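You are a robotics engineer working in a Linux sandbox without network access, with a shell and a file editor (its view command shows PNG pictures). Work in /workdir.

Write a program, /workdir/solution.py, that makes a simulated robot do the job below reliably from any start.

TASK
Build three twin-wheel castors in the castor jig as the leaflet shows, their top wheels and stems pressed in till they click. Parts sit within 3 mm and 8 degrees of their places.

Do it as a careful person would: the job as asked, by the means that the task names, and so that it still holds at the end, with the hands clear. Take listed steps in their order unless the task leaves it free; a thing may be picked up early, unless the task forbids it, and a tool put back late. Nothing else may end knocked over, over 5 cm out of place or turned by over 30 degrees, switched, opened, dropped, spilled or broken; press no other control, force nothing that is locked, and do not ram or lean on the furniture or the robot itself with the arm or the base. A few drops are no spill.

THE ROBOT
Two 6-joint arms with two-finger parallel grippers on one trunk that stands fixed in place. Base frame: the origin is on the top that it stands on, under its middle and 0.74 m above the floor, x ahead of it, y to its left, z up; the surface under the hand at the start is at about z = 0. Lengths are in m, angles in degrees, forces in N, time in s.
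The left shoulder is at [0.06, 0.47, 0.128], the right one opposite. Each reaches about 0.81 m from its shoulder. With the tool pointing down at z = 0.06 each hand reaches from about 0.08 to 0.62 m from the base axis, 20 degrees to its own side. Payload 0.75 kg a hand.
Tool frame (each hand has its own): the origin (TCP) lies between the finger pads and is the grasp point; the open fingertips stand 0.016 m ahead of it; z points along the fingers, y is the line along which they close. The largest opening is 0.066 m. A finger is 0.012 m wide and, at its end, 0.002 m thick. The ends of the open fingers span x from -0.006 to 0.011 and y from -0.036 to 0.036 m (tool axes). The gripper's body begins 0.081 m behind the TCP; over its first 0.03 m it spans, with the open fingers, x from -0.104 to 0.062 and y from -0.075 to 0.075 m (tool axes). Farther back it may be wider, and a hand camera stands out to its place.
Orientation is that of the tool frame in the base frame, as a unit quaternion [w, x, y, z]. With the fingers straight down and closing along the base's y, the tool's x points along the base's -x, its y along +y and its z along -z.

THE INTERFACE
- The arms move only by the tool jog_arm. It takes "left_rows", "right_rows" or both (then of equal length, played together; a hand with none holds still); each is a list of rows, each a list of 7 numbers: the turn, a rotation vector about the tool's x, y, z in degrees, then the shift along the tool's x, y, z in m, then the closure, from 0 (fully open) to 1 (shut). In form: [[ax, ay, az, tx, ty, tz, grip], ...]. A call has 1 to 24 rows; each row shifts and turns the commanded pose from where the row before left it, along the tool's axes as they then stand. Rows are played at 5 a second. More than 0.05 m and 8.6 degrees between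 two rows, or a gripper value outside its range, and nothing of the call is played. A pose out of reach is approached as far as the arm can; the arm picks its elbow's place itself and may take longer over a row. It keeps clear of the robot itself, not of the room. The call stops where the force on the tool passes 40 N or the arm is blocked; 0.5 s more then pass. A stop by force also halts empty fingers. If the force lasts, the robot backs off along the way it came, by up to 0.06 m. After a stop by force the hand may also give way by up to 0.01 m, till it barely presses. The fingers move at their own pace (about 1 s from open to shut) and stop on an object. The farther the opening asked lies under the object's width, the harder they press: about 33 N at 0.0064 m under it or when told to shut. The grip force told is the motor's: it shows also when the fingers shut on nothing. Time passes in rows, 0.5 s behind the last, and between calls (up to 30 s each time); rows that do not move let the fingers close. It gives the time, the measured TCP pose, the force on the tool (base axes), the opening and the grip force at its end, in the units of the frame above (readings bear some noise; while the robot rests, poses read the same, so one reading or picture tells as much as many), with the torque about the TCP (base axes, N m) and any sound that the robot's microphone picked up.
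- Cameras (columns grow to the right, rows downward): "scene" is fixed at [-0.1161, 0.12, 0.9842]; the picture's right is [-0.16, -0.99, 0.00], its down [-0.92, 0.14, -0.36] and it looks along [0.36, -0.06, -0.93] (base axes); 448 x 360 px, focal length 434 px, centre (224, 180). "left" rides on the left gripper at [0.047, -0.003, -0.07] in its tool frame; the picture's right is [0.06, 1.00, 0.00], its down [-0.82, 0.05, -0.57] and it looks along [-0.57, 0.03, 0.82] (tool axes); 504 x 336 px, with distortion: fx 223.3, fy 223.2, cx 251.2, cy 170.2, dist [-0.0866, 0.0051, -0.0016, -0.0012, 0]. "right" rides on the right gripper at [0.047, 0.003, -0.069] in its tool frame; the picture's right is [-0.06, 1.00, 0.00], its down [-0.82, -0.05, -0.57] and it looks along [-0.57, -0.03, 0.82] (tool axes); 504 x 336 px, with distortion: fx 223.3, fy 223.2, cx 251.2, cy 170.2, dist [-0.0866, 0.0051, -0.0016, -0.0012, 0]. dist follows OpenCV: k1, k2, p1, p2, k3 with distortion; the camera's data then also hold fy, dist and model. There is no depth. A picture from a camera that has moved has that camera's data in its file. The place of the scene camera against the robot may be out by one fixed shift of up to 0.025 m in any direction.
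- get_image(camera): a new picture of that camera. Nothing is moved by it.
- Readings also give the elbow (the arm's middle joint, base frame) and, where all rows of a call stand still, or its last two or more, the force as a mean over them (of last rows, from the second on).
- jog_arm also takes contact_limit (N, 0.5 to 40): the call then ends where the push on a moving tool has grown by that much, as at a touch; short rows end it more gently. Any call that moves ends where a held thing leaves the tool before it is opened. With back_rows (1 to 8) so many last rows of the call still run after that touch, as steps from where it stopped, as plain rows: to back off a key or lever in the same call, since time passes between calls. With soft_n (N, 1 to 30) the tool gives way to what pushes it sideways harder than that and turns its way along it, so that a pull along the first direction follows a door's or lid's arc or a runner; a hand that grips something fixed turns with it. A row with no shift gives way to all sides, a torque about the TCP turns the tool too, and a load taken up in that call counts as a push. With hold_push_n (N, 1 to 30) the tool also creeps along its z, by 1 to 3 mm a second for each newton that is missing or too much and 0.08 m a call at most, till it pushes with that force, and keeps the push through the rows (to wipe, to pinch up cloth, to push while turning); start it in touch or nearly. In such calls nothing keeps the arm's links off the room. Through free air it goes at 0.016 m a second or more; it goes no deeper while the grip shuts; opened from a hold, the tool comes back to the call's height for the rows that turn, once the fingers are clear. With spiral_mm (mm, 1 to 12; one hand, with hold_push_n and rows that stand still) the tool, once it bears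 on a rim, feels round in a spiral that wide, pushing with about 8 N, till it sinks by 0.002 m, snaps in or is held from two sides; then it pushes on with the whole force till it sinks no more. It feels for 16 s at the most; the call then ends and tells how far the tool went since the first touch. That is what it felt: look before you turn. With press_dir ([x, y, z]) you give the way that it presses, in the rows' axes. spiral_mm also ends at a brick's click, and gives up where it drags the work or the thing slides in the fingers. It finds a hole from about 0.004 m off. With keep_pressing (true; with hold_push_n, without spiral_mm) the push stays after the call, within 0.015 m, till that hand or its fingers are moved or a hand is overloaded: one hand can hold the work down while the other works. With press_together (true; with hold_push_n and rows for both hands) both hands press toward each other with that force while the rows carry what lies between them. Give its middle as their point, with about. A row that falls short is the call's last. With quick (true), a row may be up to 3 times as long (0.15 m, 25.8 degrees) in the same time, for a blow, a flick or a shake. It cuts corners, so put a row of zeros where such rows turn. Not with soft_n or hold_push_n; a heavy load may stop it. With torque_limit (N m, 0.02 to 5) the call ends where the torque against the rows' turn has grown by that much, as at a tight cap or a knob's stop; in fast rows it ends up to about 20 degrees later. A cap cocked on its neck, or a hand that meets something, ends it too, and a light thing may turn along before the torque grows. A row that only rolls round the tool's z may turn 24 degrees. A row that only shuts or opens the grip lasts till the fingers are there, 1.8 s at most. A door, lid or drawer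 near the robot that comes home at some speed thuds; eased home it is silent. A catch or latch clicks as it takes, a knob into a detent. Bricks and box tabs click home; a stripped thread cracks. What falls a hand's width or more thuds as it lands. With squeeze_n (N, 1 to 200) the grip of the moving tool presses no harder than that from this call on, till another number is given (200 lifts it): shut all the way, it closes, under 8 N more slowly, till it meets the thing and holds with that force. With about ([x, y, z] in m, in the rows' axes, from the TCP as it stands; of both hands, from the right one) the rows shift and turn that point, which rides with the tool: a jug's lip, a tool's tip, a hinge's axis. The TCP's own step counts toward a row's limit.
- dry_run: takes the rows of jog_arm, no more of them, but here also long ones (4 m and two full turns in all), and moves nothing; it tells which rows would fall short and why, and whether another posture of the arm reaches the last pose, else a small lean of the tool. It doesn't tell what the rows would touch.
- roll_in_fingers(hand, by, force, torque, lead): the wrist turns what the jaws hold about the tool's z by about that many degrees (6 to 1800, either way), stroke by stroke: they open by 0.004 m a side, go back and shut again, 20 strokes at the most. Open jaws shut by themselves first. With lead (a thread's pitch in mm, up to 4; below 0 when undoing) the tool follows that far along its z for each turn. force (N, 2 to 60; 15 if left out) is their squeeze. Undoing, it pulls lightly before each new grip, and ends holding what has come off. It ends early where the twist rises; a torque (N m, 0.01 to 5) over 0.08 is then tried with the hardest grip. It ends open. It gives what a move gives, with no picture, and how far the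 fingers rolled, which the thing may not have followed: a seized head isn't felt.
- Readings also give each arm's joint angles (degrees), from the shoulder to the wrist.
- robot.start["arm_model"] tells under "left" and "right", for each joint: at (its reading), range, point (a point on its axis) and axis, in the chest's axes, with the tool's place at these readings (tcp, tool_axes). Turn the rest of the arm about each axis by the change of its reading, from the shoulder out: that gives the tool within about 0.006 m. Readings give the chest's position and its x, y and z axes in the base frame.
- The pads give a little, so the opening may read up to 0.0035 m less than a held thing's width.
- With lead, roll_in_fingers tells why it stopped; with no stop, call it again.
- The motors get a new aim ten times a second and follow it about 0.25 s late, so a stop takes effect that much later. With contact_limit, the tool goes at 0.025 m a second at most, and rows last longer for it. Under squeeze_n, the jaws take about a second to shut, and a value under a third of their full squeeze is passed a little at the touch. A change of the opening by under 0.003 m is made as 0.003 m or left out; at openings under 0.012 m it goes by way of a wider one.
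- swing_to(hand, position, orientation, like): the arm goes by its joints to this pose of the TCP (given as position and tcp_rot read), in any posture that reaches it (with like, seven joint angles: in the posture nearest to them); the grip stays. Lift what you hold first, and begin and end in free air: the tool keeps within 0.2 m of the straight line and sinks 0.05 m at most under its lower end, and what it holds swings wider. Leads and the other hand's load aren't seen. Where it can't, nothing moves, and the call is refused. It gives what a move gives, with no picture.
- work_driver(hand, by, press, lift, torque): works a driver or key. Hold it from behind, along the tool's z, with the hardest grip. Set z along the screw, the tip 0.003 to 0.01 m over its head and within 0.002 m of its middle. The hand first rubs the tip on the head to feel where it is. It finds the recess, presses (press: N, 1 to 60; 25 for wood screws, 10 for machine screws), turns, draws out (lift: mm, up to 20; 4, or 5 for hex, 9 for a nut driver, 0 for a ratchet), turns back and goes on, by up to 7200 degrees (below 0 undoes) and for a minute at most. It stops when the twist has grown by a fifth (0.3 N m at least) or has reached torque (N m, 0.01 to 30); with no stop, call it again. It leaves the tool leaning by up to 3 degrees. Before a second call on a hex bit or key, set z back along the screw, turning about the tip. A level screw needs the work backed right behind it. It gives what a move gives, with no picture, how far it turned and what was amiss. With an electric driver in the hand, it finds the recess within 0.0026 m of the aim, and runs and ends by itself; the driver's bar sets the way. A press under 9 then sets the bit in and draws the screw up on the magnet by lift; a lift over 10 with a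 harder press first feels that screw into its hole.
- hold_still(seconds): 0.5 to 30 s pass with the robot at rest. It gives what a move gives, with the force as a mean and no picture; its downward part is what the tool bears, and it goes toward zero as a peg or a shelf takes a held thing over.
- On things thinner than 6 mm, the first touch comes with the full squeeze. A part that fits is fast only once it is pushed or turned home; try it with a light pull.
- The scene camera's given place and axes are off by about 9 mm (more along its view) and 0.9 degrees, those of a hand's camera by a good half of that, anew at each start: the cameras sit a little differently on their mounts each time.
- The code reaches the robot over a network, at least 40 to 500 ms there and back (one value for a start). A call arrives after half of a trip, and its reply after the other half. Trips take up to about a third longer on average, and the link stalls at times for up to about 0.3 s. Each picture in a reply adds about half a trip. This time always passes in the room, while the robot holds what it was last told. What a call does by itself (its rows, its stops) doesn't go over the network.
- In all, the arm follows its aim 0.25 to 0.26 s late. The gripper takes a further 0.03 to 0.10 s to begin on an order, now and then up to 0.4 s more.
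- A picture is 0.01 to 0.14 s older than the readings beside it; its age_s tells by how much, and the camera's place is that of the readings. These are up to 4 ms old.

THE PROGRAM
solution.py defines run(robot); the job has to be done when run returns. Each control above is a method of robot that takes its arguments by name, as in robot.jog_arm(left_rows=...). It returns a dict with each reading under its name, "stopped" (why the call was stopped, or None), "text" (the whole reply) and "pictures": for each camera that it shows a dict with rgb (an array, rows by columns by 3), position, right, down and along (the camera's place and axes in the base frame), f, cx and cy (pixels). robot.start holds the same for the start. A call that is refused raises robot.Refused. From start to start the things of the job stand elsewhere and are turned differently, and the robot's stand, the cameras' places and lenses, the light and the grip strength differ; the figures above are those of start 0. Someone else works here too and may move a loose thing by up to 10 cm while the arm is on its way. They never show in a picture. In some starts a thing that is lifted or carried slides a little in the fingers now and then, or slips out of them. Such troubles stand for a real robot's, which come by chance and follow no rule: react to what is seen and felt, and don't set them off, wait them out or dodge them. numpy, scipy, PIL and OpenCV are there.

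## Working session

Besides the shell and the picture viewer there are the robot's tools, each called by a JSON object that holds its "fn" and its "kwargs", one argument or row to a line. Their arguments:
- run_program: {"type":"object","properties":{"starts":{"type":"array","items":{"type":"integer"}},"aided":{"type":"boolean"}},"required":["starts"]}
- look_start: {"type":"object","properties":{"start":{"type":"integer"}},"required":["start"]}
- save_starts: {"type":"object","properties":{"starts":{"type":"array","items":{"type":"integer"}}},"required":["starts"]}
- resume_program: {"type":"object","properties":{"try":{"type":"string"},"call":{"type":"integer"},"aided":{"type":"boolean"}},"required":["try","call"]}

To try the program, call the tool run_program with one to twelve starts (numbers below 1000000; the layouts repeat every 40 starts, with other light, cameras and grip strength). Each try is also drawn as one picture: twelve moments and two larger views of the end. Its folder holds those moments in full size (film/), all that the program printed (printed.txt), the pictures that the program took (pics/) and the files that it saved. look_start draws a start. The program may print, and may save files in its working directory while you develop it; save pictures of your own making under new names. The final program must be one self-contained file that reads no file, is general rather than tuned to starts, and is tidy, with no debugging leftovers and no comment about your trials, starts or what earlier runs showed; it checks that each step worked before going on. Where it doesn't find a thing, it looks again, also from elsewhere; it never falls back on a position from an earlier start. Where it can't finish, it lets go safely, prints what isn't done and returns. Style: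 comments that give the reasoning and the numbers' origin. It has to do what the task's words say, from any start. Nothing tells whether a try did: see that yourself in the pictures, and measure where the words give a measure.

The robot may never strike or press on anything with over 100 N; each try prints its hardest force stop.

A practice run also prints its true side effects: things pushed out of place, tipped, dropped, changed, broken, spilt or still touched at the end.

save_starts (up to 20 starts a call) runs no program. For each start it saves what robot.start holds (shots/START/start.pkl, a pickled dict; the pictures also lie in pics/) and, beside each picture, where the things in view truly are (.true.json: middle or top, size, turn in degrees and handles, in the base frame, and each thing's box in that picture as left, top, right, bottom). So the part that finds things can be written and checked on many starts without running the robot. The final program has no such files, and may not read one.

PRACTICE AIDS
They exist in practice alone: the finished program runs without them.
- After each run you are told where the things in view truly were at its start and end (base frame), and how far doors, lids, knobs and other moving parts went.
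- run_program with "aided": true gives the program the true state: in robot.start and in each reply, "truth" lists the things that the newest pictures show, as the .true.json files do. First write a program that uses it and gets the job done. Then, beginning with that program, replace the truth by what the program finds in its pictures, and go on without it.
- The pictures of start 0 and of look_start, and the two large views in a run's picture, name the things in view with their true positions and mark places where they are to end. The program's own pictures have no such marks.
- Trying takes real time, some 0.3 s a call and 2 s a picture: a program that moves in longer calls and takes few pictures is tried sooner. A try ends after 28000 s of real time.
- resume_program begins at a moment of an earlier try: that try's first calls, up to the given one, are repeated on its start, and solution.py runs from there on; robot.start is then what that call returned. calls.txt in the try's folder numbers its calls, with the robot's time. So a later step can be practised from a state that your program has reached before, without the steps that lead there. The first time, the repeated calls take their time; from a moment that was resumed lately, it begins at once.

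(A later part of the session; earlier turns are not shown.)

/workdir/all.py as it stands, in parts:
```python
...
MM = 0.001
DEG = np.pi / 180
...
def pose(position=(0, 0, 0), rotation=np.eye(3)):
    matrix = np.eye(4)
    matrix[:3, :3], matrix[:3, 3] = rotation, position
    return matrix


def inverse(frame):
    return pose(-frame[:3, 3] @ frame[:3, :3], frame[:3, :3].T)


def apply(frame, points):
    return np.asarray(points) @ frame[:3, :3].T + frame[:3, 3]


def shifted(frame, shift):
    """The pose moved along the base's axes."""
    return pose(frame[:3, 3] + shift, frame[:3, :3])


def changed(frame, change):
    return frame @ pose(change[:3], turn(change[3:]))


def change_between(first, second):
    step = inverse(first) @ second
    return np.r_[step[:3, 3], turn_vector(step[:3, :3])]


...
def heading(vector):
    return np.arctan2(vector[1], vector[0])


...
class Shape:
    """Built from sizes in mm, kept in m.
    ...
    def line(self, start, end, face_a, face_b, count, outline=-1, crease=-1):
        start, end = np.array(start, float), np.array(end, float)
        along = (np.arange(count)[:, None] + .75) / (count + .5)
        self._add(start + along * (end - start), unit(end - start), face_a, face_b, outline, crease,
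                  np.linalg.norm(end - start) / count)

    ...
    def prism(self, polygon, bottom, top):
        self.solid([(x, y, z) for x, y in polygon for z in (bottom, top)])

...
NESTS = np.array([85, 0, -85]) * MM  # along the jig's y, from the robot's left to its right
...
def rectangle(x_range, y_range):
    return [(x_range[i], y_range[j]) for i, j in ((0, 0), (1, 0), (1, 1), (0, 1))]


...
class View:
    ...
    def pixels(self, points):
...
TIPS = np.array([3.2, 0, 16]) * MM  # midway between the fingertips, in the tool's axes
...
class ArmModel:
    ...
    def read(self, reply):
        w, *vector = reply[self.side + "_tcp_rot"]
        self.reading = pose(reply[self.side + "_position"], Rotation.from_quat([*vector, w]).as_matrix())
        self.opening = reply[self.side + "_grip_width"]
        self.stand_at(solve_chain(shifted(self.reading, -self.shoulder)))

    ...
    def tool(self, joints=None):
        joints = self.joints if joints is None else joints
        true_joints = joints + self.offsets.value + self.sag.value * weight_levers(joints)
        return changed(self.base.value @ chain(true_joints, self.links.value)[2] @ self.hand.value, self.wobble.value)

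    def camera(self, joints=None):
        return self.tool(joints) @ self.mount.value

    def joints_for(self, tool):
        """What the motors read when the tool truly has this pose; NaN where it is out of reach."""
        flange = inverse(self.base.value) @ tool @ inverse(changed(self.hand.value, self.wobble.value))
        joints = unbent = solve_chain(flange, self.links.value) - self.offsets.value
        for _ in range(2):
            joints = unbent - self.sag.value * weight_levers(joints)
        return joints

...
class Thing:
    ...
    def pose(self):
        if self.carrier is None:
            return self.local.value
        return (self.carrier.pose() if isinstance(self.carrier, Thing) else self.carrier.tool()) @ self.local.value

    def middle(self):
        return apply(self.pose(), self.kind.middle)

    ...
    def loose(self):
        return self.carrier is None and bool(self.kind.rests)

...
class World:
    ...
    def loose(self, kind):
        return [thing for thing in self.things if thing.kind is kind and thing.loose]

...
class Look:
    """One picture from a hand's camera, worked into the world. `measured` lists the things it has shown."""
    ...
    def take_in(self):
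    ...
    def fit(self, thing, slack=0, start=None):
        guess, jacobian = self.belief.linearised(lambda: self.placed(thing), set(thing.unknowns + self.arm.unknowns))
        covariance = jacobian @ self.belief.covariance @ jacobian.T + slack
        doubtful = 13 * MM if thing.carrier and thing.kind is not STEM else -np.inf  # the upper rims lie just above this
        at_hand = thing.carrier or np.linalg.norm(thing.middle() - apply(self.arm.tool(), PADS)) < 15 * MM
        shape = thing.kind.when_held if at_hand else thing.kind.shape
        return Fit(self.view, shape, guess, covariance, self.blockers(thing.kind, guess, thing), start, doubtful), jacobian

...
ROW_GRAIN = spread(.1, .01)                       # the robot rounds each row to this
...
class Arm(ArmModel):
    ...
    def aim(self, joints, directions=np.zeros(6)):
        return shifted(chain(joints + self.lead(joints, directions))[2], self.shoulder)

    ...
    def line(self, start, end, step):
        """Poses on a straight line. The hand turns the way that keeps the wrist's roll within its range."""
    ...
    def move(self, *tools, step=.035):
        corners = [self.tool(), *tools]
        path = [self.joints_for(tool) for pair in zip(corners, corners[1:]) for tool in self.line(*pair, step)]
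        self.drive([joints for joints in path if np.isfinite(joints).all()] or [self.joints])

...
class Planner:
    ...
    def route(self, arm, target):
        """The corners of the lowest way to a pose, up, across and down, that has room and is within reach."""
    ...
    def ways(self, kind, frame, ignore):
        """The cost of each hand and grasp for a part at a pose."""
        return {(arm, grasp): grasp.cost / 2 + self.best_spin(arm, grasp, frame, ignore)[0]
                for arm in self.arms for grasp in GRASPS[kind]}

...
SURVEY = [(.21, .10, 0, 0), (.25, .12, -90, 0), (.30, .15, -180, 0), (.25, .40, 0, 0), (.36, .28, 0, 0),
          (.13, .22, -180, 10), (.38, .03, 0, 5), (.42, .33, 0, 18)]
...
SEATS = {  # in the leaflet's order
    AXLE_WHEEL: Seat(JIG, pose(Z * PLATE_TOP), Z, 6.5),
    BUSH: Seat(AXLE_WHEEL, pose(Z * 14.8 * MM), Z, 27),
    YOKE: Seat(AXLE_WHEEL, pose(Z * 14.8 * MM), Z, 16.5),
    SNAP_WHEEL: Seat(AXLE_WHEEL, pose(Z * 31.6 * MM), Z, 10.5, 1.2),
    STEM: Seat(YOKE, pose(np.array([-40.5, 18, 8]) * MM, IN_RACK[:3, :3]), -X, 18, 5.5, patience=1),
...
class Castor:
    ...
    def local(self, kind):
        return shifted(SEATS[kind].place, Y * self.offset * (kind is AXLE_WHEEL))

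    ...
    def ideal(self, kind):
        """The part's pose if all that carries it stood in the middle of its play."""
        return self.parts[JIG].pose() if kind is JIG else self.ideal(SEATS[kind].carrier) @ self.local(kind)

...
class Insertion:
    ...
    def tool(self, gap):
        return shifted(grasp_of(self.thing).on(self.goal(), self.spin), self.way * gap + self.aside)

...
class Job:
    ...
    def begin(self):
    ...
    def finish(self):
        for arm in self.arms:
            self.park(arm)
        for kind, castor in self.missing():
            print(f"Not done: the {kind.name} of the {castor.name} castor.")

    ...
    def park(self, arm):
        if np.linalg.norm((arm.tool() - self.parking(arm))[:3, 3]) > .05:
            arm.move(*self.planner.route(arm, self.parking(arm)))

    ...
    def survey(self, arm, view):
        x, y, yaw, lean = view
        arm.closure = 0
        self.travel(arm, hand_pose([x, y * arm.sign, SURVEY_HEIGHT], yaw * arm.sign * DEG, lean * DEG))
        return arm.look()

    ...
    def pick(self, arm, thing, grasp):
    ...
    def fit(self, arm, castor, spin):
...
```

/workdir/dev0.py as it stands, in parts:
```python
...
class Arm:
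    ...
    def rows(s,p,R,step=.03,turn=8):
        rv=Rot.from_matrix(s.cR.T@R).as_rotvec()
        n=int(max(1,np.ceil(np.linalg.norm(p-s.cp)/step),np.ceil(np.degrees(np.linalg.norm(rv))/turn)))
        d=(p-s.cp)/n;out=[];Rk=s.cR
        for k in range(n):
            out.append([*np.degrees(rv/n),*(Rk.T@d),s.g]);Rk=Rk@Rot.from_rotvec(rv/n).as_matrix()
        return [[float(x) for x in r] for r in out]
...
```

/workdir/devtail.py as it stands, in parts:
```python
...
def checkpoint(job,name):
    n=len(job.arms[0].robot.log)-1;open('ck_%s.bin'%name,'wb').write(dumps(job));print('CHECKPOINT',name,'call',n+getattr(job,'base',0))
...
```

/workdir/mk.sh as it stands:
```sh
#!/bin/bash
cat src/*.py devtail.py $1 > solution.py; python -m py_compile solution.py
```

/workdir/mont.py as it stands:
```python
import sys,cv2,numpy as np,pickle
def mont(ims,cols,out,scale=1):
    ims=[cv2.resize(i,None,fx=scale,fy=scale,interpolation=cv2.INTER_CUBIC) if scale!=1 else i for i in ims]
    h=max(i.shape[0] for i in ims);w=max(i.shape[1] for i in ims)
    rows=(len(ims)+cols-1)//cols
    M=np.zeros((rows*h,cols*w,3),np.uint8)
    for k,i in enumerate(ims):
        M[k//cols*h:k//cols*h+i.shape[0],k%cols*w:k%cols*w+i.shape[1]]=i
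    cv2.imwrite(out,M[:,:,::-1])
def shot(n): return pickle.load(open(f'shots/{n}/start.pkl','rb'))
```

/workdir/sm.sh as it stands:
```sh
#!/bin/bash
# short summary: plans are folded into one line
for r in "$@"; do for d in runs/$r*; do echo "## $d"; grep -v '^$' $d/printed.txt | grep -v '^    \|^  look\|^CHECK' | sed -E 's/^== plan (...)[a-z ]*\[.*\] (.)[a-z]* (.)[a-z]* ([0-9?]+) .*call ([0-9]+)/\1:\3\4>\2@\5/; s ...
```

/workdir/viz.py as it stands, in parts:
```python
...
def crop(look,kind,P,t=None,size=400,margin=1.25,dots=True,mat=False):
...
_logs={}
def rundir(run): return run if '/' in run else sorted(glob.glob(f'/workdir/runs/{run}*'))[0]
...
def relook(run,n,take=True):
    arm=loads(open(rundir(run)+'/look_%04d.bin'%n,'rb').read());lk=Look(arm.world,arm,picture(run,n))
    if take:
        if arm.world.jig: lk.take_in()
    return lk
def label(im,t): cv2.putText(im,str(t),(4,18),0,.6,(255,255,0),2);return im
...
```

```bash
cd /workdir && ./sm.sh 023 024 | sed -E 's/([a-z]{3}):[lr][0-9]+>[lmr]@[0-9]+ ✓/✓/g; s/ste:[lr][0-9]+>[lmr]@[0-9]+ stem is not where it was./N/g' | cut -c1-260
cat > st1.py <<'E'
# lateral errors of the slide steps of each kind
import sys,re,glob,numpy as np
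from collections import defaultdict
S=defaultdict(list)
for r in sys.argv[1:]:
  for d in sorted(glob.glob(f'runs/{r}*')):
    kind=None;prev=None;k=0;held=False
    for l in open(d+'/printed.txt'):
        if l.startswith('== plan'): kind=l.split()[2];prev=None;phase=0
        if l.startswith('  look'):
            held='held' in l;prev=None;k=0
            if not held and kind and phase==1: phase=2
        m=re.match(r'\s+steer (\d+) \[(.*?)\] (\d*) push (\d+).* z (\S+) x (\S+)',l)
        if m and held and phase<2:
            phase=1
            e=np.array(m[2].split(),float);p=float(m[6]) if kind=='stem' else -float(m[5])
            a=e[0] if kind=='stem' else -e[2]
            if prev is not None and abs((p-a)-prev-5.5)<.25:
                k+=1;S[kind,min(k,3)].append(e[:3])
            else: k=0
            prev=p
for k in sorted(S):
    a=np.array(S[k]);lat=np.linalg.norm(a[:,1:] if k[0]=='stem' else a[:,:2],axis=1)
    print(k,len(a),a.mean(0).round(2),a.std(0).round(2),np.percentile(lat,[50,80,95,100]).round(1))
E
python st1.py 023 024
```

```text
## runs/023_start1
✓ ✓ ✓ ✓ ✓ ✓ ✓ ✓ ✓ ✓ ✓ ✓ ✓ ✓ ✓ 
## runs/023_start10
✓ axl:l0>m@55 axle wheel is not where it was. ✓ ✓ ✓ ✓ ✓ yok:l0>m@189 miss17 ✓ ✓ ✓ ✓ ✓ ✓ ✓ ste:r0>m@395 miss7 ✓ ✓ 
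## runs/023_start4
✓ ✓ ✓ ✓ ✓ ✓ ✓ ✓ ✓ ✓ ✓ ✓ ✓ N ste:l0>l@399 stem has slipped from the fingers. ✓ N ste:l0>l@485 stem has to be taken another way. N N N N ste:l1>l@548 fingers have not closed well on the stem. N N GIVING UP the stem is not where it was Not done: the stem of the l
## runs/023_start5
axl:l0>m@34 axle wheel is not where it was. ✓ ✓ ✓ ✓ ✓ bus:l1>r@160 ✓ ✓ ✓ ✓ ✓ ✓ ✓ ✓ ✓ ✓ 
## runs/023_start8
✓ ✓ ✓ ✓ ✓ ✓ ✓ ✓ yok:l15>r@238 ✓ ✓ ✓ ✓ ✓ ✓ N Setback: no stem can be taken where it lies. Setback: no stem can be taken where it lies. Setback: no stem can be taken where it lies. Setback: no stem can be taken where it lies. Setback: no stem can be taken where 
## runs/023_start9
✓ ✓ ✓ ✓ ✓ ✓ ✓ ✓ ✓ ✓ ✓ ✓ ✓ ✓ ✓ 
## runs/024_start11
✓ axl:l1>r@62 axle wheel is not where it was. ✓ ✓ ✓ ✓ ✓ ✓ ✓ yok:l7>r@225 yoke is not where it was. yok:l0>r@228 miss16 ✓ ✓ ✓ ✓ ✓ ste:l0>l@392 miss13 ✓ ✓ 
## runs/024_start12
✓ ✓ axl:r1>r@64 miss6 miss3 ✓ ✓ ✓ ✓ ✓ ✓ yok:l14>r@228 ✓ ✓ top:l0>l@290 miss7 ✓ ✓ ✓ ✓ ✓ 
## runs/024_start13
✓ ✓ ✓ ✓ ✓ ✓ yok:l0>l@175 yoke is not where it was. ✓ ✓ yok:l16>r@226 miss16 miss16 ✓ ✓ ✓ ✓ ✓ ✓ ✓ 
## runs/024_start14
✓ axl:r0>r@46 fingers have not closed well on the axle wheel. axl:r0>r@57 axle wheel is not where it was. ✓ ✓ ✓ ✓ ✓ ✓ ✓ ✓ ✓ ✓ top:r1>m@304 miss11 miss10 ✓ N N N ste:l0>l@373 miss12 ✓ ✓ ste:r0>m@489 fingers have not closed well on the stem. fingers have not clo
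## runs/024_start15
✓ ✓ ✓ bus:l0>m@96 miss28 miss20 miss27 miss22 miss23 miss23 miss23 bush has not gone in. miss22 ✓ ✓ ✓ ✓ ✓ ✓ ✓ ✓ ✓ ste:r0>r@434 miss12 ✓ ✓ ✓ 
## runs/024_start16
axl:r0>r@43 axle wheel is not where it was. ✓ ✓ ✓ ✓ ✓ ✓ ✓ ✓ yok:l15>r@236 yoke is not where it was. ✓ ✓ ✓ top:r1>l@309 ✓ ✓ ✓ ✓ 
## runs/024_start18
axl:r0>m@24 miss4 miss5 miss5 miss5 miss3 ✓ axl:l0>l@98 miss3 miss3 miss3 miss3 miss3 miss3 miss3 axle wheel has not gone in. miss3 ✓ ✓ ✓ ✓ bus:r5>m@305 miss24 miss24 miss25 miss25 miss26 miss24 miss24 bush has not gone in. miss24 miss24 miss25 miss24 miss24 m
## runs/024_start19
✓ ✓ axl:r5>r@84 axle wheel is not where it was. ✓ ✓ ✓ bus:l1>r@168   r = _umath_linalg.det(a, signature=signature) Traceback (most recent call last):   File "solution.py", line 1696, in run   File "solution.py", line 1754, in main   File "solution.py", line 17
## runs/024_start20
✓ axl:l5>l@59 miss9 ✓ ✓ bus:l0>l@114 bush has slipped from the fingers. bus:l0>m@131 bush is not where it was. bus:l0>m@139 bush is not where it was. ✓ ✓ bus:l0>m@313 bush is not where it was. bus:l0>m@327 bush is not where it was. bus:l0>m@331 bush is not whe
## runs/024_start21
✓ ✓ ✓ ✓ ✓ ✓ ✓ ✓ ✓ ✓ ✓ ✓ ✓ ✓ ✓ 
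## runs/024_start3
✓ ✓ ✓ ✓ ✓ ✓ ✓ ✓ yok:l0>r@234 yok:r0>r@250 miss10 ✓ ✓ ✓ ✓ ✓ ✓ ✓ 
## runs/024_start7
axl:r0>r@19 axle wheel is not where it was. ✓ ✓ ✓ ✓ ✓ ✓ yok:l14>l@181 miss16 ✓ ✓ yok:l21>r@236 ✓ ✓ ✓ ✓ ✓ ✓ ste:r0>m@480 fingers have not closed well on the stem. ste:r0>m@495 stem has to be taken another way. ste:r0>m@499 stem has to be taken another way. ste:
('axle', 1) 70 [ 0.06 -0.13  0.75] [0.72 0.93 1.64] [0.8 1.2 2.3 4.2]
('axle', 2) 44 [ 0.07 -0.2   2.35] [0.75 0.91 1.63] [0.7 1.5 2.3 2.8]
('axle', 3) 24 [0.57 0.7  4.7 ] [0.71 1.19 1.45] [1.2 1.8 3.3 3.9]
('bush', 1) 123 [0.45 0.35 1.99] [0.63 1.13 1.87] [0.9 1.7 2.2 7.2]
('bush', 2) 122 [0.47 0.48 2.79] [0.67 1.07 2.8 ] [1.1 1.9 2.7 3. ]
('bush', 3) 457 [0.61 0.68 3.37] [0.7  1.27 2.53] [1.3 2.2 3.2 5.2]
('stem', 1) 47 [-0.17  0.11 -0.01] [1.05 0.85 1.02] [0.9 1.8 2.5 3.6]
('stem', 2) 46 [-1.35  0.63  0.38] [1.9  0.99 0.87] [1.1 1.9 2.8 4.2]
('stem', 3) 52 [-1.35  0.6   0.54] [2.62 1.13 0.74] [1.6 2.  2.2 3.2]
('top', 1) 49 [0.03 0.11 0.39] [0.44 0.68 1.49] [0.6 1.1 1.6 1.8]
('top', 2) 47 [0.06 0.03 1.55] [0.55 1.05 2.39] [1.  1.5 2.  2.7]
('top', 3) 28 [0.03 0.28 2.45] [0.6  1.06 2.85] [1.1 1.6 2.  2. ]
('yoke', 1) 52 [ 0.04 -0.06  0.07] [0.55 0.8  1.74] [0.8 1.2 1.7 2.2]
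('yoke', 2) 51 [ 0.19 -0.04  0.43] [0.55 0.79 2.04] [0.7 1.4 1.6 1.9]
('yoke', 3) 75 [ 0.27 -0.3   1.75] [0.62 0.96 2.5 ] [0.9 1.7 2.  2.5]
```

```bash
cd /workdir && cat > d1.py <<'E'
def main(robot):
    global VERBOSE
    VERBOSE=False
    job=Job(robot);job.begin();rng=np.random.default_rng(int(robot.start['left_position'][0]*1e5))
    things=[t for k in SEATS for t in job.world.loose(k)]
    for thing in things:
        try:
            if thing not in job.world.things: continue
            kind=thing.kind;castor=job.castors[1]
            w=job.planner.ways(kind,thing.pose(),[thing]);arm,grasp=min(w,key=w.get)
            if not np.isfinite(w[arm,grasp]): continue
            job.pick(arm,thing,grasp)
            target=shifted(arm.tool(),(castor.ideal(kind)[:3,3]+Z*.037-thing.pose()[:3,3])*[.8,.8,1])
            corners=[arm.tool(),*job.planner.route(arm,target)]
            path=[arm.joints_for(t) for p in zip(corners,corners[1:]) for t in arm.line(*p,.035)]
            path=[j for j in path if np.isfinite(j).all()][:18]
            n=rng.integers(1,max(2,len(path)-1));rows=[];arm.held=None
            for i,j in enumerate(path+path[-1:]*4):
                s=np.round(change_between(arm.command,arm.aim(j))/ROW_GRAIN)*ROW_GRAIN;arm.command=changed(arm.command,s)
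                rows.append([*map(float,s[3:]/DEG),*map(float,s[:3]),1 if i<n else max(0,1-(grasp.width+.008)/.066)])
            arm.closure=rows[-1][6]
            r=robot.jog_arm(**{arm.side+'_rows':rows});arm.read(r)
            at=apply(arm.tool(path[n])@thing.local.value,kind.middle)
            job.world.things.remove(thing)
            if r['stopped']: arm.command=arm.reading
            arm.move(shifted(arm.tool(),Z*.06));job.park(arm)
            key={'axle wheel':'axle','top wheel':'snap'}.get(kind.name,kind.name)
            print('DROP',len(robot.log)-1,kind.name,(at/MM).round(),r.get('heard'),[((np.array(t['centre'])/MM).round(),t['yaw'],t['tilt']) for t in sorted([t for t in arm.reply['truth'] if key in t['name']],key=lambda t:np.linalg.norm((t['centre']-at)[:2]))[:1]])
        except Setback as s: print('setback',s)
    for arm in job.arms:
        for v in SURVEY: job.survey(arm,v)
    checkpoint(job,'end');job.finish()
    print('\n'*3000)
E
./mk.sh d1.py
```

```text
(no output)
```

{"fn": "run_program", "kwargs": {
  "starts": [22,24,26],
  "aided": true
}}

```text
start 22: the program ran to its end; ended at 560 s after 242 calls; force stops 0; side effects: none; picture: runs/025_start22/film.png
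truly, at the start (base frame, m): axle wheel middle [0.148, 0.124, 0.021], turned 2.0 degrees; brass bush middle [0.247, -0.14, 0.008], turned -175.0 degrees; castor yoke middle [0.367, 0.109, 0.008], turned -109.0 degrees; axle wheel middle [0.244, 0.109, 0.021], turned 112.0 degrees; castor yoke middle [0.353, 0.203, 0.008], turned -104.0 degrees; axle wheel middle [0.488, 0.289, 0.021], turned -72.0 degrees; castor yoke middle [0.295, 0.338, 0.008], turned -116.0 degrees; snap wheel middle [0.393, -0.003, 0.008], turned -12.0 degrees; castor stem middle [0.237, -0.315, 0.021], turned -90.0 degrees; snap wheel middle [0.371, -0.129, 0.008], turned -90.0 degrees; castor stem middle [0.237, -0.361, 0.021], turned -90.0 degrees; snap wheel middle [0.159, -0.581, 0.008], turned -148.0 degrees; castor stem middle [0.237, -0.406, 0.021], turned -90.0 degrees; leaflet middle [0.591, -0.084, 0.133], turned -93.0 degrees
truly, at the end (base frame, m): axle wheel middle [0.168, 0.093, 0.021], turned 3.0 degrees; brass bush middle [0.246, -0.143, 0.008], turned -170.0 degrees; castor yoke middle [0.379, 0.088, 0.008], turned -100.0 degrees; axle wheel middle [0.206, 0.185, 0.021], turned 113.0 degrees; castor yoke middle [0.321, 0.05, 0.023], turned -112.0 degrees; axle wheel middle [0.468, 0.25, 0.021], turned -70.0 degrees; castor yoke middle [0.326, 0.089, 0.008], turned -172.0 degrees; snap wheel middle [0.418, -0.071, 0.008], turned 131.0 degrees; castor stem middle [0.203, -0.243, 0.008], turned -69.0 degrees; snap wheel middle [0.371, -0.129, 0.008], turned -90.0 degrees; castor stem middle [0.235, -0.329, 0.018], turned 140.0 degrees; snap wheel middle [0.159, -0.581, 0.008], turned -148.0 degrees; castor stem middle [0.24, -0.254, 0.008], turned -79.0 degrees

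start 24: the program ran to its end; ended at 513 s after 236 calls; force stops 0; side effects: none; picture: runs/025_start24/film.png
truly, at the start (base frame, m): axle wheel middle [0.178, 0.035, 0.021], turned 104.0 degrees; brass bush middle [0.22, 0.487, 0.008], turned 76.0 degrees; castor yoke middle [0.384, 0.207, 0.008], turned -71.0 degrees; axle wheel middle [-0.006, 0.227, 0.021], turned -5.0 degrees; brass bush middle [0.196, 0.15, 0.008], turned -68.0 degrees; castor yoke middle [0.318, 0.32, 0.008], turned -69.0 degrees; axle wheel middle [0.185, 0.261, 0.021], turned -95.0 degrees; brass bush middle [0.374, 0.517, 0.008], turned 34.0 degrees; castor yoke middle [0.309, 0.423, 0.008], turned -64.0 degrees; snap wheel middle [0.342, 0.104, 0.008], turned -78.0 degrees; castor stem middle [0.187, -0.164, 0.021], turned -90.0 degrees; snap wheel middle [0.275, -0.368, 0.008], turned 78.0 degrees; castor stem middle [0.187, -0.211, 0.021], turned -90.0 degrees; snap wheel middle [0.109, -0.247, 0.008], turned -20.0 degrees; castor stem middle [0.187, -0.256, 0.021], turned -90.0 degrees; leaflet middle [0.541, 0.163, 0.133], turned -90.0 degrees
truly, at the end (base frame, m): axle wheel middle [0.178, 0.037, 0.021], turned 104.0 degrees; castor yoke middle [0.381, 0.206, 0.008], turned -71.0 degrees; axle wheel middle [0.065, 0.181, 0.021], turned -5.0 degrees; brass bush middle [0.227, 0.095, 0.02], turned -64.0 degrees; castor yoke middle [0.315, 0.305, 0.008], turned -61.0 degrees; axle wheel middle [0.183, 0.257, 0.021], turned -94.0 degrees; castor yoke middle [0.277, 0.259, 0.008], turned -61.0 degrees; snap wheel middle [0.307, 0.074, 0.015], turned -78.0 degrees; castor stem middle [0.169, 0.004, 0.008], turned -112.0 degrees; snap wheel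 middle [0.267, -0.172, 0.008], turned 79.0 degrees; castor stem middle [0.187, -0.211, 0.021], turned -90.0 degrees; snap wheel middle [0.152, -0.073, 0.008], turned -22.0 degrees; castor stem middle [0.192, -0.084, 0.012], turned 101.0 degrees

start 26: the program ran to its end; ended at 550 s after 250 calls; force stops 0; side effects: none; picture: runs/025_start26/film.png
truly, at the start (base frame, m): axle wheel middle [0.26, 0.302, 0.021], turned 35.0 degrees; brass bush middle [0.379, -0.061, 0.008], turned -34.0 degrees; castor yoke middle [0.401, 0.184, 0.008], turned -70.0 degrees; axle wheel middle [0.192, 0.051, 0.021], turned -52.0 degrees; brass bush middle [0.124, 0.028, 0.008], turned 17.0 degrees; castor yoke middle [0.388, 0.283, 0.008], turned -99.0 degrees; axle wheel middle [0.309, 0.219, 0.021], turned -90.0 degrees; brass bush middle [0.487, 0.181, 0.008], turned 145.0 degrees; castor yoke middle [0.359, 0.363, 0.008], turned -79.0 degrees; snap wheel middle [0.412, -0.391, 0.008], turned -10.0 degrees; castor stem middle [0.237, -0.215, 0.021], turned -90.0 degrees; snap wheel middle [0.116, -0.123, 0.008], turned -120.0 degrees; castor stem middle [0.237, -0.261, 0.021], turned -90.0 degrees; snap wheel middle [0.157, -0.208, 0.008], turned -104.0 degrees; castor stem middle [0.237, -0.306, 0.021], turned -90.0 degrees; leaflet middle [0.547, -0.093, 0.133], turned -78.0 degrees
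truly, at the end (base frame, m): axle wheel middle [0.258, 0.307, 0.021], turned 32.0 degrees; brass bush middle [0.36, -0.059, 0.007], turned -103.0 degrees; castor yoke middle [0.403, 0.183, 0.008], turned -51.0 degrees; axle wheel middle [0.209, 0.034, 0.021], turned -38.0 degrees; brass bush middle [0.124, 0.027, 0.008], turned 18.0 degrees; castor yoke middle [0.391, 0.269, 0.008], turned -66.0 degrees; axle wheel middle [0.301, 0.168, 0.021], turned -81.0 degrees; brass bush middle [0.374, 0.036, 0.008], turned 44.0 degrees; castor yoke middle [0.374, 0.344, 0.008], turned -100.0 degrees; snap wheel middle [0.39, -0.311, 0.008], turned -11.0 degrees; castor stem middle [0.239, -0.2, 0.013], turned -92.0 degrees; snap wheel middle [0.117, -0.123, 0.008], turned -118.0 degrees; castor stem middle [0.211, -0.11, 0.008], turned -92.0 degrees; snap wheel middle [0.157, -0.208, 0.008], turned -104.0 degrees; castor stem middle [0.243, -0.261, 0.021], turned 91.0 degrees
```

```bash
cd /workdir && grep -h "DROP\|setback\|Error" runs/025*/printed.txt | sed -E 's/array//; s/ +/ /g; s/\.,/,/g; s/\. / /g' | cut -c1-110
```

```text
DROP 55 axle wheel [222 138 52.] None [(([206, 185, 21.]), 113.0, 0)]
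DROP 67 axle wheel [458 229 50.] None [(([468, 250, 21.]), -70.0, 0)]
setback the axle wheel is not where it was
DROP 82 axle wheel [182 75 85.] None [(([168, 93, 21.]), 3.0, 0)]
DROP 93 bush [161 166 40.] None [(([147, 191, 8.]), 81.0, 0)]
DROP 106 bush [ 244 -136 87.] None [(([ 246, -143, 8.]), -170.0, 0)]
DROP 120 bush [230 44 66.] None [(([241, 68, 7.]), 77.0, 90)]
DROP 131 yoke [292 28 68.] None [(([327, 89, 8.]), -173.0, 90)]
DROP 143 yoke [315 24 62.] None [(([321, 50, 23.]), -113.0, 89)]
DROP 155 yoke [347 56 45.] None [(([321, 50, 23.]), -112.0, 89)]
DROP 166 top wheel [321 -79 88.] None [(([ 371, -129, 8.]), -90.0, 0)]
DROP 179 stem [ 250 -189 64.] None [(([ 207, -248, 8.]), 155.0, 97)]
DROP 192 stem [ 242 -294 55.] None [(([ 235, -329, 18.]), 140.0, 115)]
DROP 204 stem [ 247 -242 64.] None [(([ 240, -254, 8.]), -79.0, 97)]
DROP 40 axle wheel [195 231 86.] None [(([183, 257, 21.]), -94.0, 0)]
DROP 53 axle wheel [ 98 156 85.] None [(([ 65, 181, 21.]), -5.0, 0)]
DROP 65 axle wheel [207 39 85.] None [(([178, 36, 21.]), 104.0, 0)]
setback the bush is not where it was
DROP 81 bush [312 266 60.] None [(([322, 307, 24.]), 42.0, 0)]
DROP 97 bush [242 68 89.] None [(([227, 95, 20.]), -64.0, 0)]
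DROP 108 yoke [303 255 45.] None [(([315, 305, 8.]), -61.0, 90)]
DROP 119 yoke [275 220 59.] None [(([277, 259, 8.]), -61.0, 90)]
DROP 130 yoke [347 161 46.] None [(([381, 206, 8.]), -71.0, 90)]
DROP 141 top wheel [ 261 -136 71.] None [(([ 267, -172, 8.]), 79.0, 0)]
DROP 154 top wheel [271 59 88.] None [(([307, 74, 15.]), -78.0, 20)]
DROP 166 top wheel [209 -41 81.] None [(([156, -71, 8.]), -24.0, 0)]
DROP 179 stem [204 -11 68.] None [(([169, 4, 8.]), -112.0, 97)]
setback the stem has to be taken another way
DROP 198 stem [201 -63 66.] None [(([192, -84, 12.]), 101.0, 111)]
setback the axle wheel is not where it was
DROP 59 axle wheel [266 268 85.] None [(([258, 307, 21.]), 32.0, 0)]
DROP 72 axle wheel [309 132 86.] None [(([301, 168, 21.]), -81.0, 0)]
DROP 85 axle wheel [255 25 85.] None [(([209, 34, 21.]), -38.0, 0)]
DROP 97 bush [344 37 135.] thud [(([374, 36, 8.]), 44.0, 180)]
DROP 109 bush [343 -27 59.] None [(([360, -59, 7.]), -103.0, 90)]
DROP 120 bush [155 22 41.] None [(([124, 27, 8.]), 18.0, 0)]
DROP 132 yoke [401 186 158.] None [(([403, 183, 8.]), -51.0, 90)]
DROP 143 yoke [348 300 88.] None [(([374, 344, 8.]), -100.0, 90)]
setback the yoke has to be taken another way
DROP 157 top wheel [ 145 -107 42.] None [(([ 117, -123, 8.]), -118.0, 0)]
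DROP 171 top wheel [ 384 -265 54.] None [(([ 390, -311, 8.]), -11.0, 0)]
DROP 185 stem [ 248 -152 55.] None [(([ 239, -200, 13.]), -92.0, 97)]
DROP 200 stem [259 -69 68.] None [(([ 211, -110, 8.]), -92.0, 97)]
DROP 212 stem [ 250 -207 57.] None [(([ 239, -200, 13.]), -92.0, 97)]
```

View /workdir/runs/025_start22/film.png

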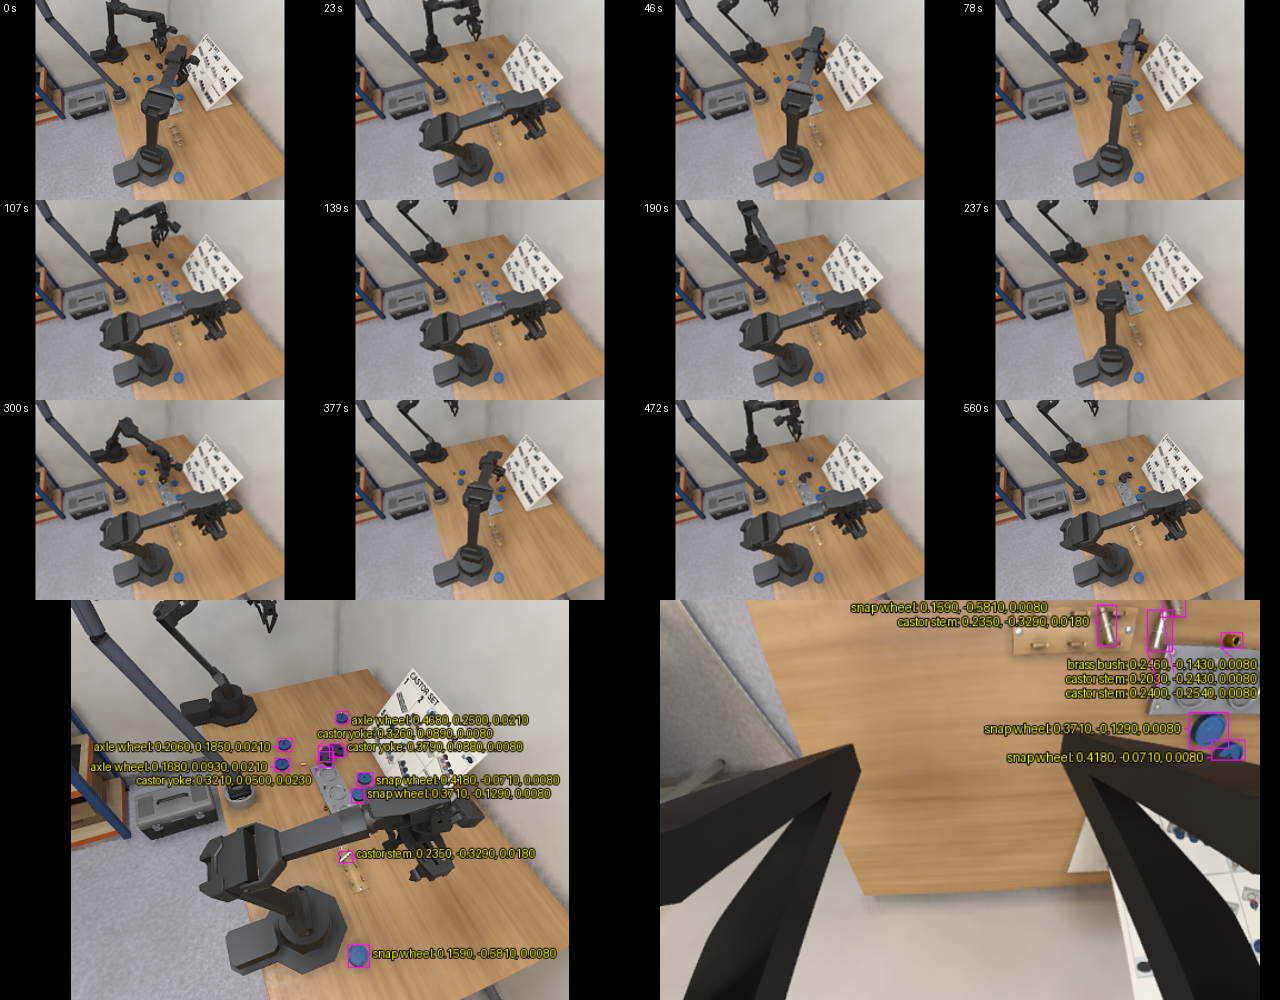

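```bash
cd /workdir && cat lib.py viz.py; grep -n "look\|DROP" runs/025_start22/printed.txt | sed -n '/DROP 166/,$p' | cut -c1-70 | head -14
```

```text
import glob,pickle,sys
exec(compile(''.join(open(f).read() for f in sorted(glob.glob('/workdir/src/*.py'))),'/workdir/all.py','exec'))
open('/workdir/all.py','w').write(''.join(open(f).read() for f in sorted(glob.glob('/workdir/src/*.py'))))
from mont import mont,shot
np.set_printoptions(precision=2,suppress=True,linewidth=170)
from lib import *
def draw(look,sc=2,rot=True):
    v=look.view;im=cv2.resize(np.clip(v.rgb,0,255).astype(np.uint8),None,fx=sc,fy=sc,interpolation=cv2.INTER_CUBIC)
    items=[(t.kind,look.placed(t),t) for t in look.world.things]+[(k,look.arm.finger(s),None) for s,k in FINGERS.items()]
    for k,P,t in items:
        f=Fit.__new__(Fit);f.doubtful_below=-1;f.view=v;f.shape=k.shape;f.placed=P;f.blockers=look.blockers(k,P,t) if t else []
        for u in f.edges(True)[0]: cv2.circle(im,tuple(((u+.5)*sc*16-8).astype(int)),14,(0,255,0) if t in look.measured else (255,255,0) if t is None else(255,0,0),-1,cv2.LINE_AA,4)
    for c in cv2.findContours(look.behind_fingers.astype(np.uint8),1,1)[0]: cv2.polylines(im,[(c*sc).astype(np.int32)],True,(255,0,255))
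    return np.rot90(im,2).copy() if rot else im
def show(world):
    for t in world.things:
        P=t.pose();ax=P[:3,2] if t.kind is STEM else P[:3,0]
        print(' ',t.kind.name,(P[:3,3]/MM).round(1),round(heading(ax)/DEG,1),(np.sqrt(np.diag(world.belief.covariance)[t.local.rows])/spread(1,1)).round(2),round(t.evidence))
def showarm(a):
    print(a.side,'off',a.offsets.value/DEG,'sag',a.sag.value[1:5]/DEG,'links',(a.links.value-LINKS)/MM,'\n base',change_between(pose(a.shoulder),a.base.value)/spread(1,1),'hand',change_between(pose(),a.hand.value)/spread(1,1),'mount',a.mount.value[:3,3]/MM)
def crop(look,kind,P,t=None,size=400,margin=1.25,dots=True,mat=False):
    v=look.view;c=apply(P,kind.middle);u=v.pixels(c);r=margin*kind.radius/c[2]*223;sc=size/2/r
    M=np.array([[sc,0,size/2-u[0]*sc],[0,sc,size/2-u[1]*sc]])
    src=np.array([[0,0,255],[255,200,0],[0,0,0],[255,255,255],[0,0,0],[150,100,50]],np.uint8)[v.materials] if mat else np.clip(v.rgb,0,255).astype(np.uint8)
    im=cv2.warpAffine(src,M,(size,size),flags=cv2.INTER_CUBIC)
    if dots:
        f=Fit.__new__(Fit);f.doubtful_below=-1;f.view=v;f.shape=kind.shape;f.placed=P;f.blockers=look.blockers(kind,P,t)
        px,n,k,_,_=f.edges(True)
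        if len(px):
            o,s=v.find_edges(px,n,k,2)
            for p,oo,ss,kk in zip(px,o,s,k): cv2.circle(im,tuple(((p@M[:,:2].T+M[:,2])*16).astype(int)),14 if kk==EITHER else 24,(0,255,0) if abs(oo)<1 and ss>3 else (255,0,0),-1,cv2.LINE_AA,4)
    return np.rot90(im,2).copy()
import lib,io,zlib,os
def loads(b):
    class U(pickle.Unpickler):
        def persistent_load(s,k):
            if k=='Rec': return type('Rec',(),{'__setstate__':lambda s,d:None})
            return getattr(lib,k[:-6]).shape if k.endswith('.shape') else getattr(lib,k)
    return U(io.BytesIO(zlib.decompress(b))).load()
_logs={}
def rundir(run): return run if '/' in run else sorted(glob.glob(f'/workdir/runs/{run}*'))[0]
def getlog(run):
    if run not in _logs: _logs[run]=pickle.load(open(rundir(run)+'/log.pkl','rb'))
    return _logs[run]
def picture(run,n):
    p=dict(list(getlog(run)[n][2]['pictures'].values())[0]);p['rgb']=cv2.imdecode(p['rgb'],1);return p
def looks(run): return [n for n,e in enumerate(getlog(run)) if e[0]=='get_image']
def relook(run,n,take=True):
    arm=loads(open(rundir(run)+'/look_%04d.bin'%n,'rb').read());lk=Look(arm.world,arm,picture(run,n))
    if take:
        if arm.world.jig: lk.take_in()
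    return lk
def label(im,t): cv2.putText(im,str(t),(4,18),0,.6,(255,255,0),2);return im
def near(run,n,dots=True,box=(130,10,380,200),sc=2):
    lk=relook(run,n);x0,y0,x1,y1=box
    im=draw(lk,sc,False) if dots else cv2.resize(np.clip(lk.view.rgb,0,255).astype(np.uint8),None,fx=sc,fy=sc,interpolation=cv2.INTER_CUBIC)
    return label(np.rot90(im[y0*sc:y1*sc,x0*sc:x1*sc],2).copy(),n)
def raw(run,n,box=(150,10,350,170),sc=2.5):
    x0,y0,x1,y1=box;im=np.clip(View(picture(run,n)).rgb*1.2,0,255).astype(np.uint8)[y0:y1,x0:x1]
    return label(np.rot90(cv2.resize(im,None,fx=sc,fy=sc,interpolation=cv2.INTER_CUBIC),2).copy(),n)
if __name__=='__main__':
    run=sys.argv[1];ims=[]
    for a in sys.argv[2:]:
        ims.append(raw(run,int(a[1:])) if a[0]=='c' else label(draw(relook(run,int(a[1:])),1),a) if a[0]=='f' else label(np.rot90(picture(run,int(a[1:]))['rgb'],2).copy(),a) if a[0]=='r' else near(run,abs(int(a)),a[0]!='-'))
    mont(ims,min(3,len(ims)),'/workdir/v/a.png')
58:DROP 166 top wheel [321. -79.  88.] None [(array([ 371., -129.,    
59:  look 168 right le st st st bu 
60:  look 172 right le st st 
61:  look 175 right st* st held [ 0.1  0.  -0.2  0.  -0.6 -0.1] 14.3
62:DROP 179 stem [ 250. -189.   64.] None [(array([ 207., -248.,    8.
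63:  look 181 right ji le st st st 
64:  look 185 right st st 
65:  look 188 right st* st held [-0.1  0.  -0.2 -0.  -0.3  0. ] 14.6
66:DROP 192 stem [ 242. -294.   55.] None [(array([ 235., -329.,   18.
67:  look 194 right ji st st st 
68:  look 198 right st st 
69:  look 200 right st* st held [ 3.5  0.  -3.  -0.  -6.4  0.1] 14.6
70:DROP 204 stem [ 247. -242.   64.] None [(array([ 240., -254.,    8.
71:  look 206 left ji le bu bu ax ax bu st st 
```

```bash
cd /workdir && cat > rk.py <<'E'
from viz import *
import lib
def cradle():
    s=Shape()
    for box,top in eval(sys.argv[1]):
        s.prism(rectangle(*box),0,top)
    return s
S=cradle();ims=[]
for n in (181,194,198):
    lk=relook('025_start22',n);v=lk.view;sc=3
    im=cv2.resize(np.clip(v.rgb*1.2,0,255).astype(np.uint8),None,fx=sc,fy=sc,interpolation=cv2.INTER_CUBIC)
    J=lk.world.jig.pose();raw_=im.copy()
    for dy in(-.0455,0,.0455):
        P=inverse(lk.arm.camera())@J@pose([-.068,-.2605+dy,0])
        for c in S.corners:
            u=(v.pixels(apply(P,c[1::2]))+.5)*sc-.5
            cv2.polylines(im,[np.int32(u*16)],True,(0,255,0),1,cv2.LINE_AA,4)
    u=v.pixels(apply(inverse(lk.arm.camera())@J,[-.068,-.25,0.01]))*sc;x=int(np.clip(u[0]-330,0,504*3-660));y=int(max(0,u[1]-130))
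    ims+=[np.rot90(a[y:y+260,x:x+660],2).copy() for a in(raw_,im)]
mont(ims,2,'/workdir/v/a.png')
E
python rk.py "[(((-25,25),(-23,23)),5),(((-16,-12),(-10,10)),22),(((12,16),(-10,10)),22)]"
```

```text
(no output)
```

View /workdir/v/a.png

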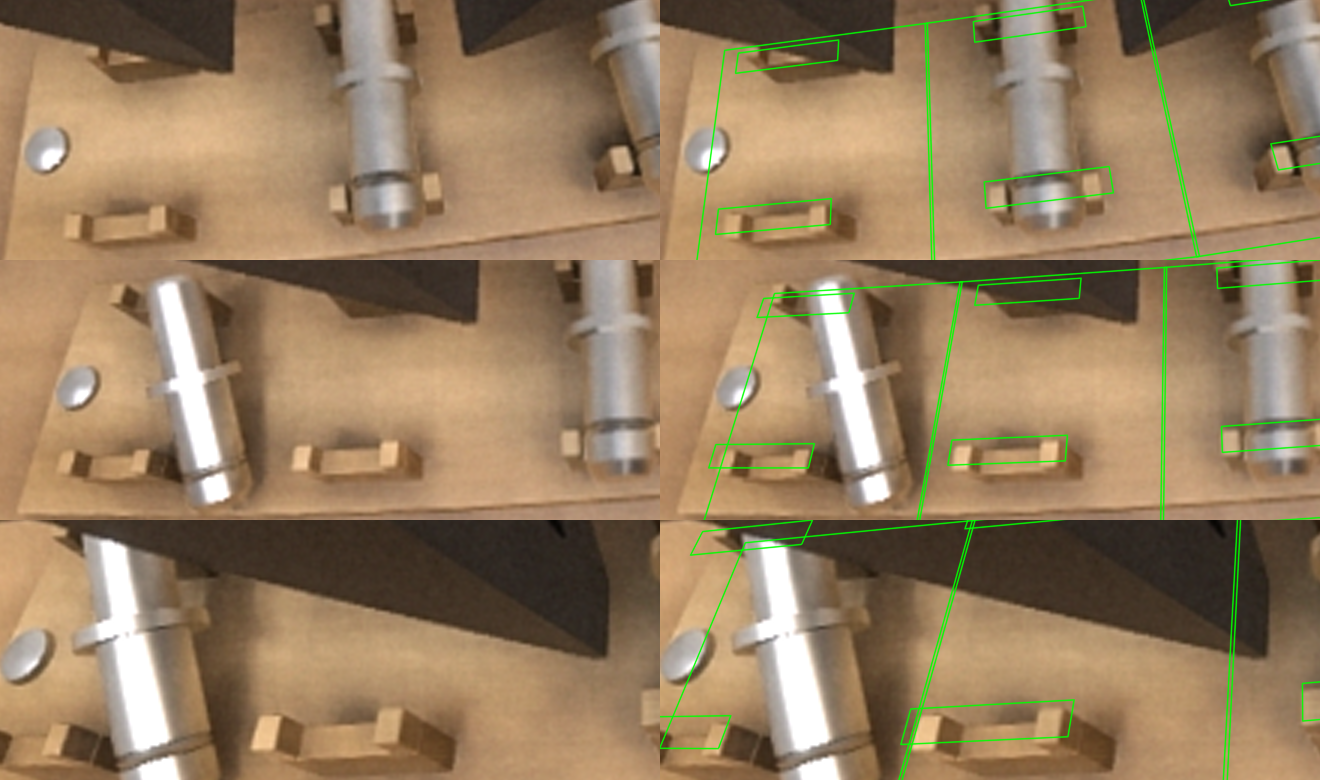

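```bash
cd /workdir && cat > v1.py <<'E'
# quality of the fits after release, when held, and at hover
from viz import *
import re
out=[]
_acc=Look.accept
def acc(s,t,f,j): s.__dict__.setdefault('fits',{})[t]=f;_acc(s,t,f,j)
Look.accept=acc
for run in sys.argv[2:]:
    L=open(rundir(run)+'/printed.txt').read().split('\n');L=[l for l in L if l and not l.startswith('    ')]
    for i,l in enumerate(L):
        if not l.startswith('  look'): continue
        n=int(l.split()[1]);what='seat' if L[i+1].startswith('DONE') else 'held' if 'held' in l and L[i-1].startswith('CHECK') else 'hover' if L[i-1].startswith('== plan') else 'lay' if 'held' not in l and L[i+1].startswith('CHECK') and 'held' in L[i-1] else None
        if not what: continue
        lk=relook(run,n);a=lk.arm;tips=apply(a.tool(),TIPS)
        if what=='held': t=a.held
        else:
            name=[x for x in L[:i] if x.startswith('== plan')][-1].split()[2]
            if name=='stem' and what!='hover': what+='S';name='yoke'
            c=[t for t in lk.world.things if t.kind.name.startswith(name)]
            if not c: continue
            t=min(c,key=lambda t:np.linalg.norm((t.middle()-tips)[:2]))
        f=getattr(lk,'fits',{}).get(t) or lk.fit(t)[0]
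        J=lk.world.jig.pose();p=inverse(J)@t.pose();off=np.hypot(p[0,3],abs(p[1,3]-NESTS).min())/MM
        out.append((what,t.kind.name,run,n,t in lk.measured,f.support,f.length,f.surprise,off,heading(p[:3,0])/DEG))
    _logs.clear()
pickle.dump(out,open(sys.argv[1],'wb'))
E
sed -i 's/^from viz import \*/from viz import *\nfrom viz import _logs/' v1.py
(python v1.py o1.pkl 023_start1 023_start9 023_start5 023_start10 024_start3 024_start14 & python v1.py o2.pkl 024_start11 024_start12 024_start13 024_start16 024_start21; wait) 2>&1 | tail -5
cat > v2.py <<'E'
import pickle,numpy as np
o=pickle.load(open('o1.pkl','rb'))+pickle.load(open('o2.pkl','rb'))
for k in sorted({r[:2] for r in o}):
    rs=[r for r in o if r[:2]==k];a=np.array([r[5:] for r in rs if r[4]])
    print(k,len(rs),'sup',np.percentile(a[:,0],[0,10,50]).round(2),'len',a[:,1].min().round(),'sur',np.percentile(a[:,2],[90,100]).round(),('off %.1f yaw %.1f'%(a[:,3].max(),abs(a[:,4]).max())) if k[0][:4] in('seat','layS') else '',[(r[2][-4:],r[3],round(r[5],2),round(r[6]),round(r[7])) for r in rs if not r[4]])
E
python v2.py | sed 's/np.float64//g'
```

```text
('held', 'axle wheel') 33 sup [0.9  0.93 1.  ] len 59.0 sur [1. 2.]  [('rt12', 79, (0.16), 68, 1)]
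('held', 'bush') 34 sup [0.86 0.89 1.  ] len 30.0 sur [2. 3.]  []
('held', 'stem') 33 sup [0.85 1.   1.  ] len 37.0 sur [1. 4.]  []
('held', 'top wheel') 34 sup [0.67 0.75 0.86] len 153.0 sur [1. 1.]  []
('held', 'yoke') 35 sup [0.62 0.76 0.89] len 192.0 sur [ 1. 10.]  [('art3', 260, (0.91), 397, 55)]
('hover', 'axle wheel') 39 sup [0.83 0.92 1.  ] len 85.0 sur [ 9. 29.]  [('rt14', 58, 0, 0, 0), ('rt11', 63, 0, 0, 0), ('rt16', 45, 0, 0, 0)]
('hover', 'bush') 34 sup [0.75 0.84 0.92] len 75.0 sur [4. 7.]  []
('hover', 'stem') 36 sup [0.64 0.69 0.77] len 127.0 sur [4. 8.]  [('rt10', 344, (0.55), 140, 2), ('rt14', 363, (0.35), 149, 2)]
('hover', 'top wheel') 34 sup [0.94 1.   1.  ] len 249.0 sur [ 4. 11.]  []
('hover', 'yoke') 38 sup [0.64 0.8  1.  ] len 301.0 sur [ 7. 11.]  [('rt11', 227, (0.32), 315, 2), ('rt16', 237, (0.09), 343, 0)]
('lay', 'bush') 1 sup [0.83 0.83 0.83] len 107.0 sur [3. 3.]  []
('lay', 'top wheel') 1 sup [1. 1. 1.] len 290.0 sur [0. 0.]  []
('lay', 'yoke') 2 sup [1. 1. 1.] len 384.0 sur [0. 0.]  []
('layS', 'yoke') 33 sup [0.68 0.72 0.95] len 49.0 sur [4. 7.] off 2.0 yaw 4.5 [('rt14', 518, (0.0), 52, 0)]
('seat', 'axle wheel') 33 sup [0.55 0.62 0.72] len 122.0 sur [3. 9.] off 1.9 yaw 0.0 []
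('seat', 'bush') 33 sup [0.85 1.   1.  ] len 18.0 sur [3. 4.] off 1.4 yaw 0.0 []
('seat', 'top wheel') 33 sup [0.94 0.95 0.97] len 163.0 sur [3. 8.] off 2.2 yaw 0.7 []
('seat', 'yoke') 33 sup [0.64 0.72 0.93] len 209.0 sur [ 4. 11.] off 1.8 yaw 0.8 []
('seatS', 'yoke') 32 sup [0.6  0.69 0.89] len 46.0 sur [3. 6.] off 1.8 yaw 3.4 [('art9', 355, (0.12), 22, 0), ('art5', 462, (0.49), 79, 3), ('art3', 407, (0.46), 47, 0), ('rt12', 393, (0.25), 61, 4), ('rt12', 496, (0.42), 73, 1), ('rt21', 466, 0, 0, 0)]
```

```bash
cd /workdir && cat > v3.py <<'E'
from viz import *
ims=[]
for a in sys.argv[2:]:
    run,n=a.split(':');lk=relook(run,int(n),False);tips=apply(lk.arm.tool(),TIPS)
    t=min([t for t in lk.world.things if t.kind.name.startswith(sys.argv[1])],key=lambda t:np.linalg.norm((t.middle()-tips)[:2]))
    lk.take_in();f=lk.fit(t)[0]
    ims+=[label(crop(lk,t.kind,f.placed,t,300,dots=False),a[-8:]),label(crop(lk,t.kind,f.placed,t,300),'%.2f'%f.support)]
mont(ims,4,'/workdir/v/a.png')
E
python v3.py stem 024_start14:363 023_start10:344 024_start14:429 025_start22:181
```

```text
(no output)
```

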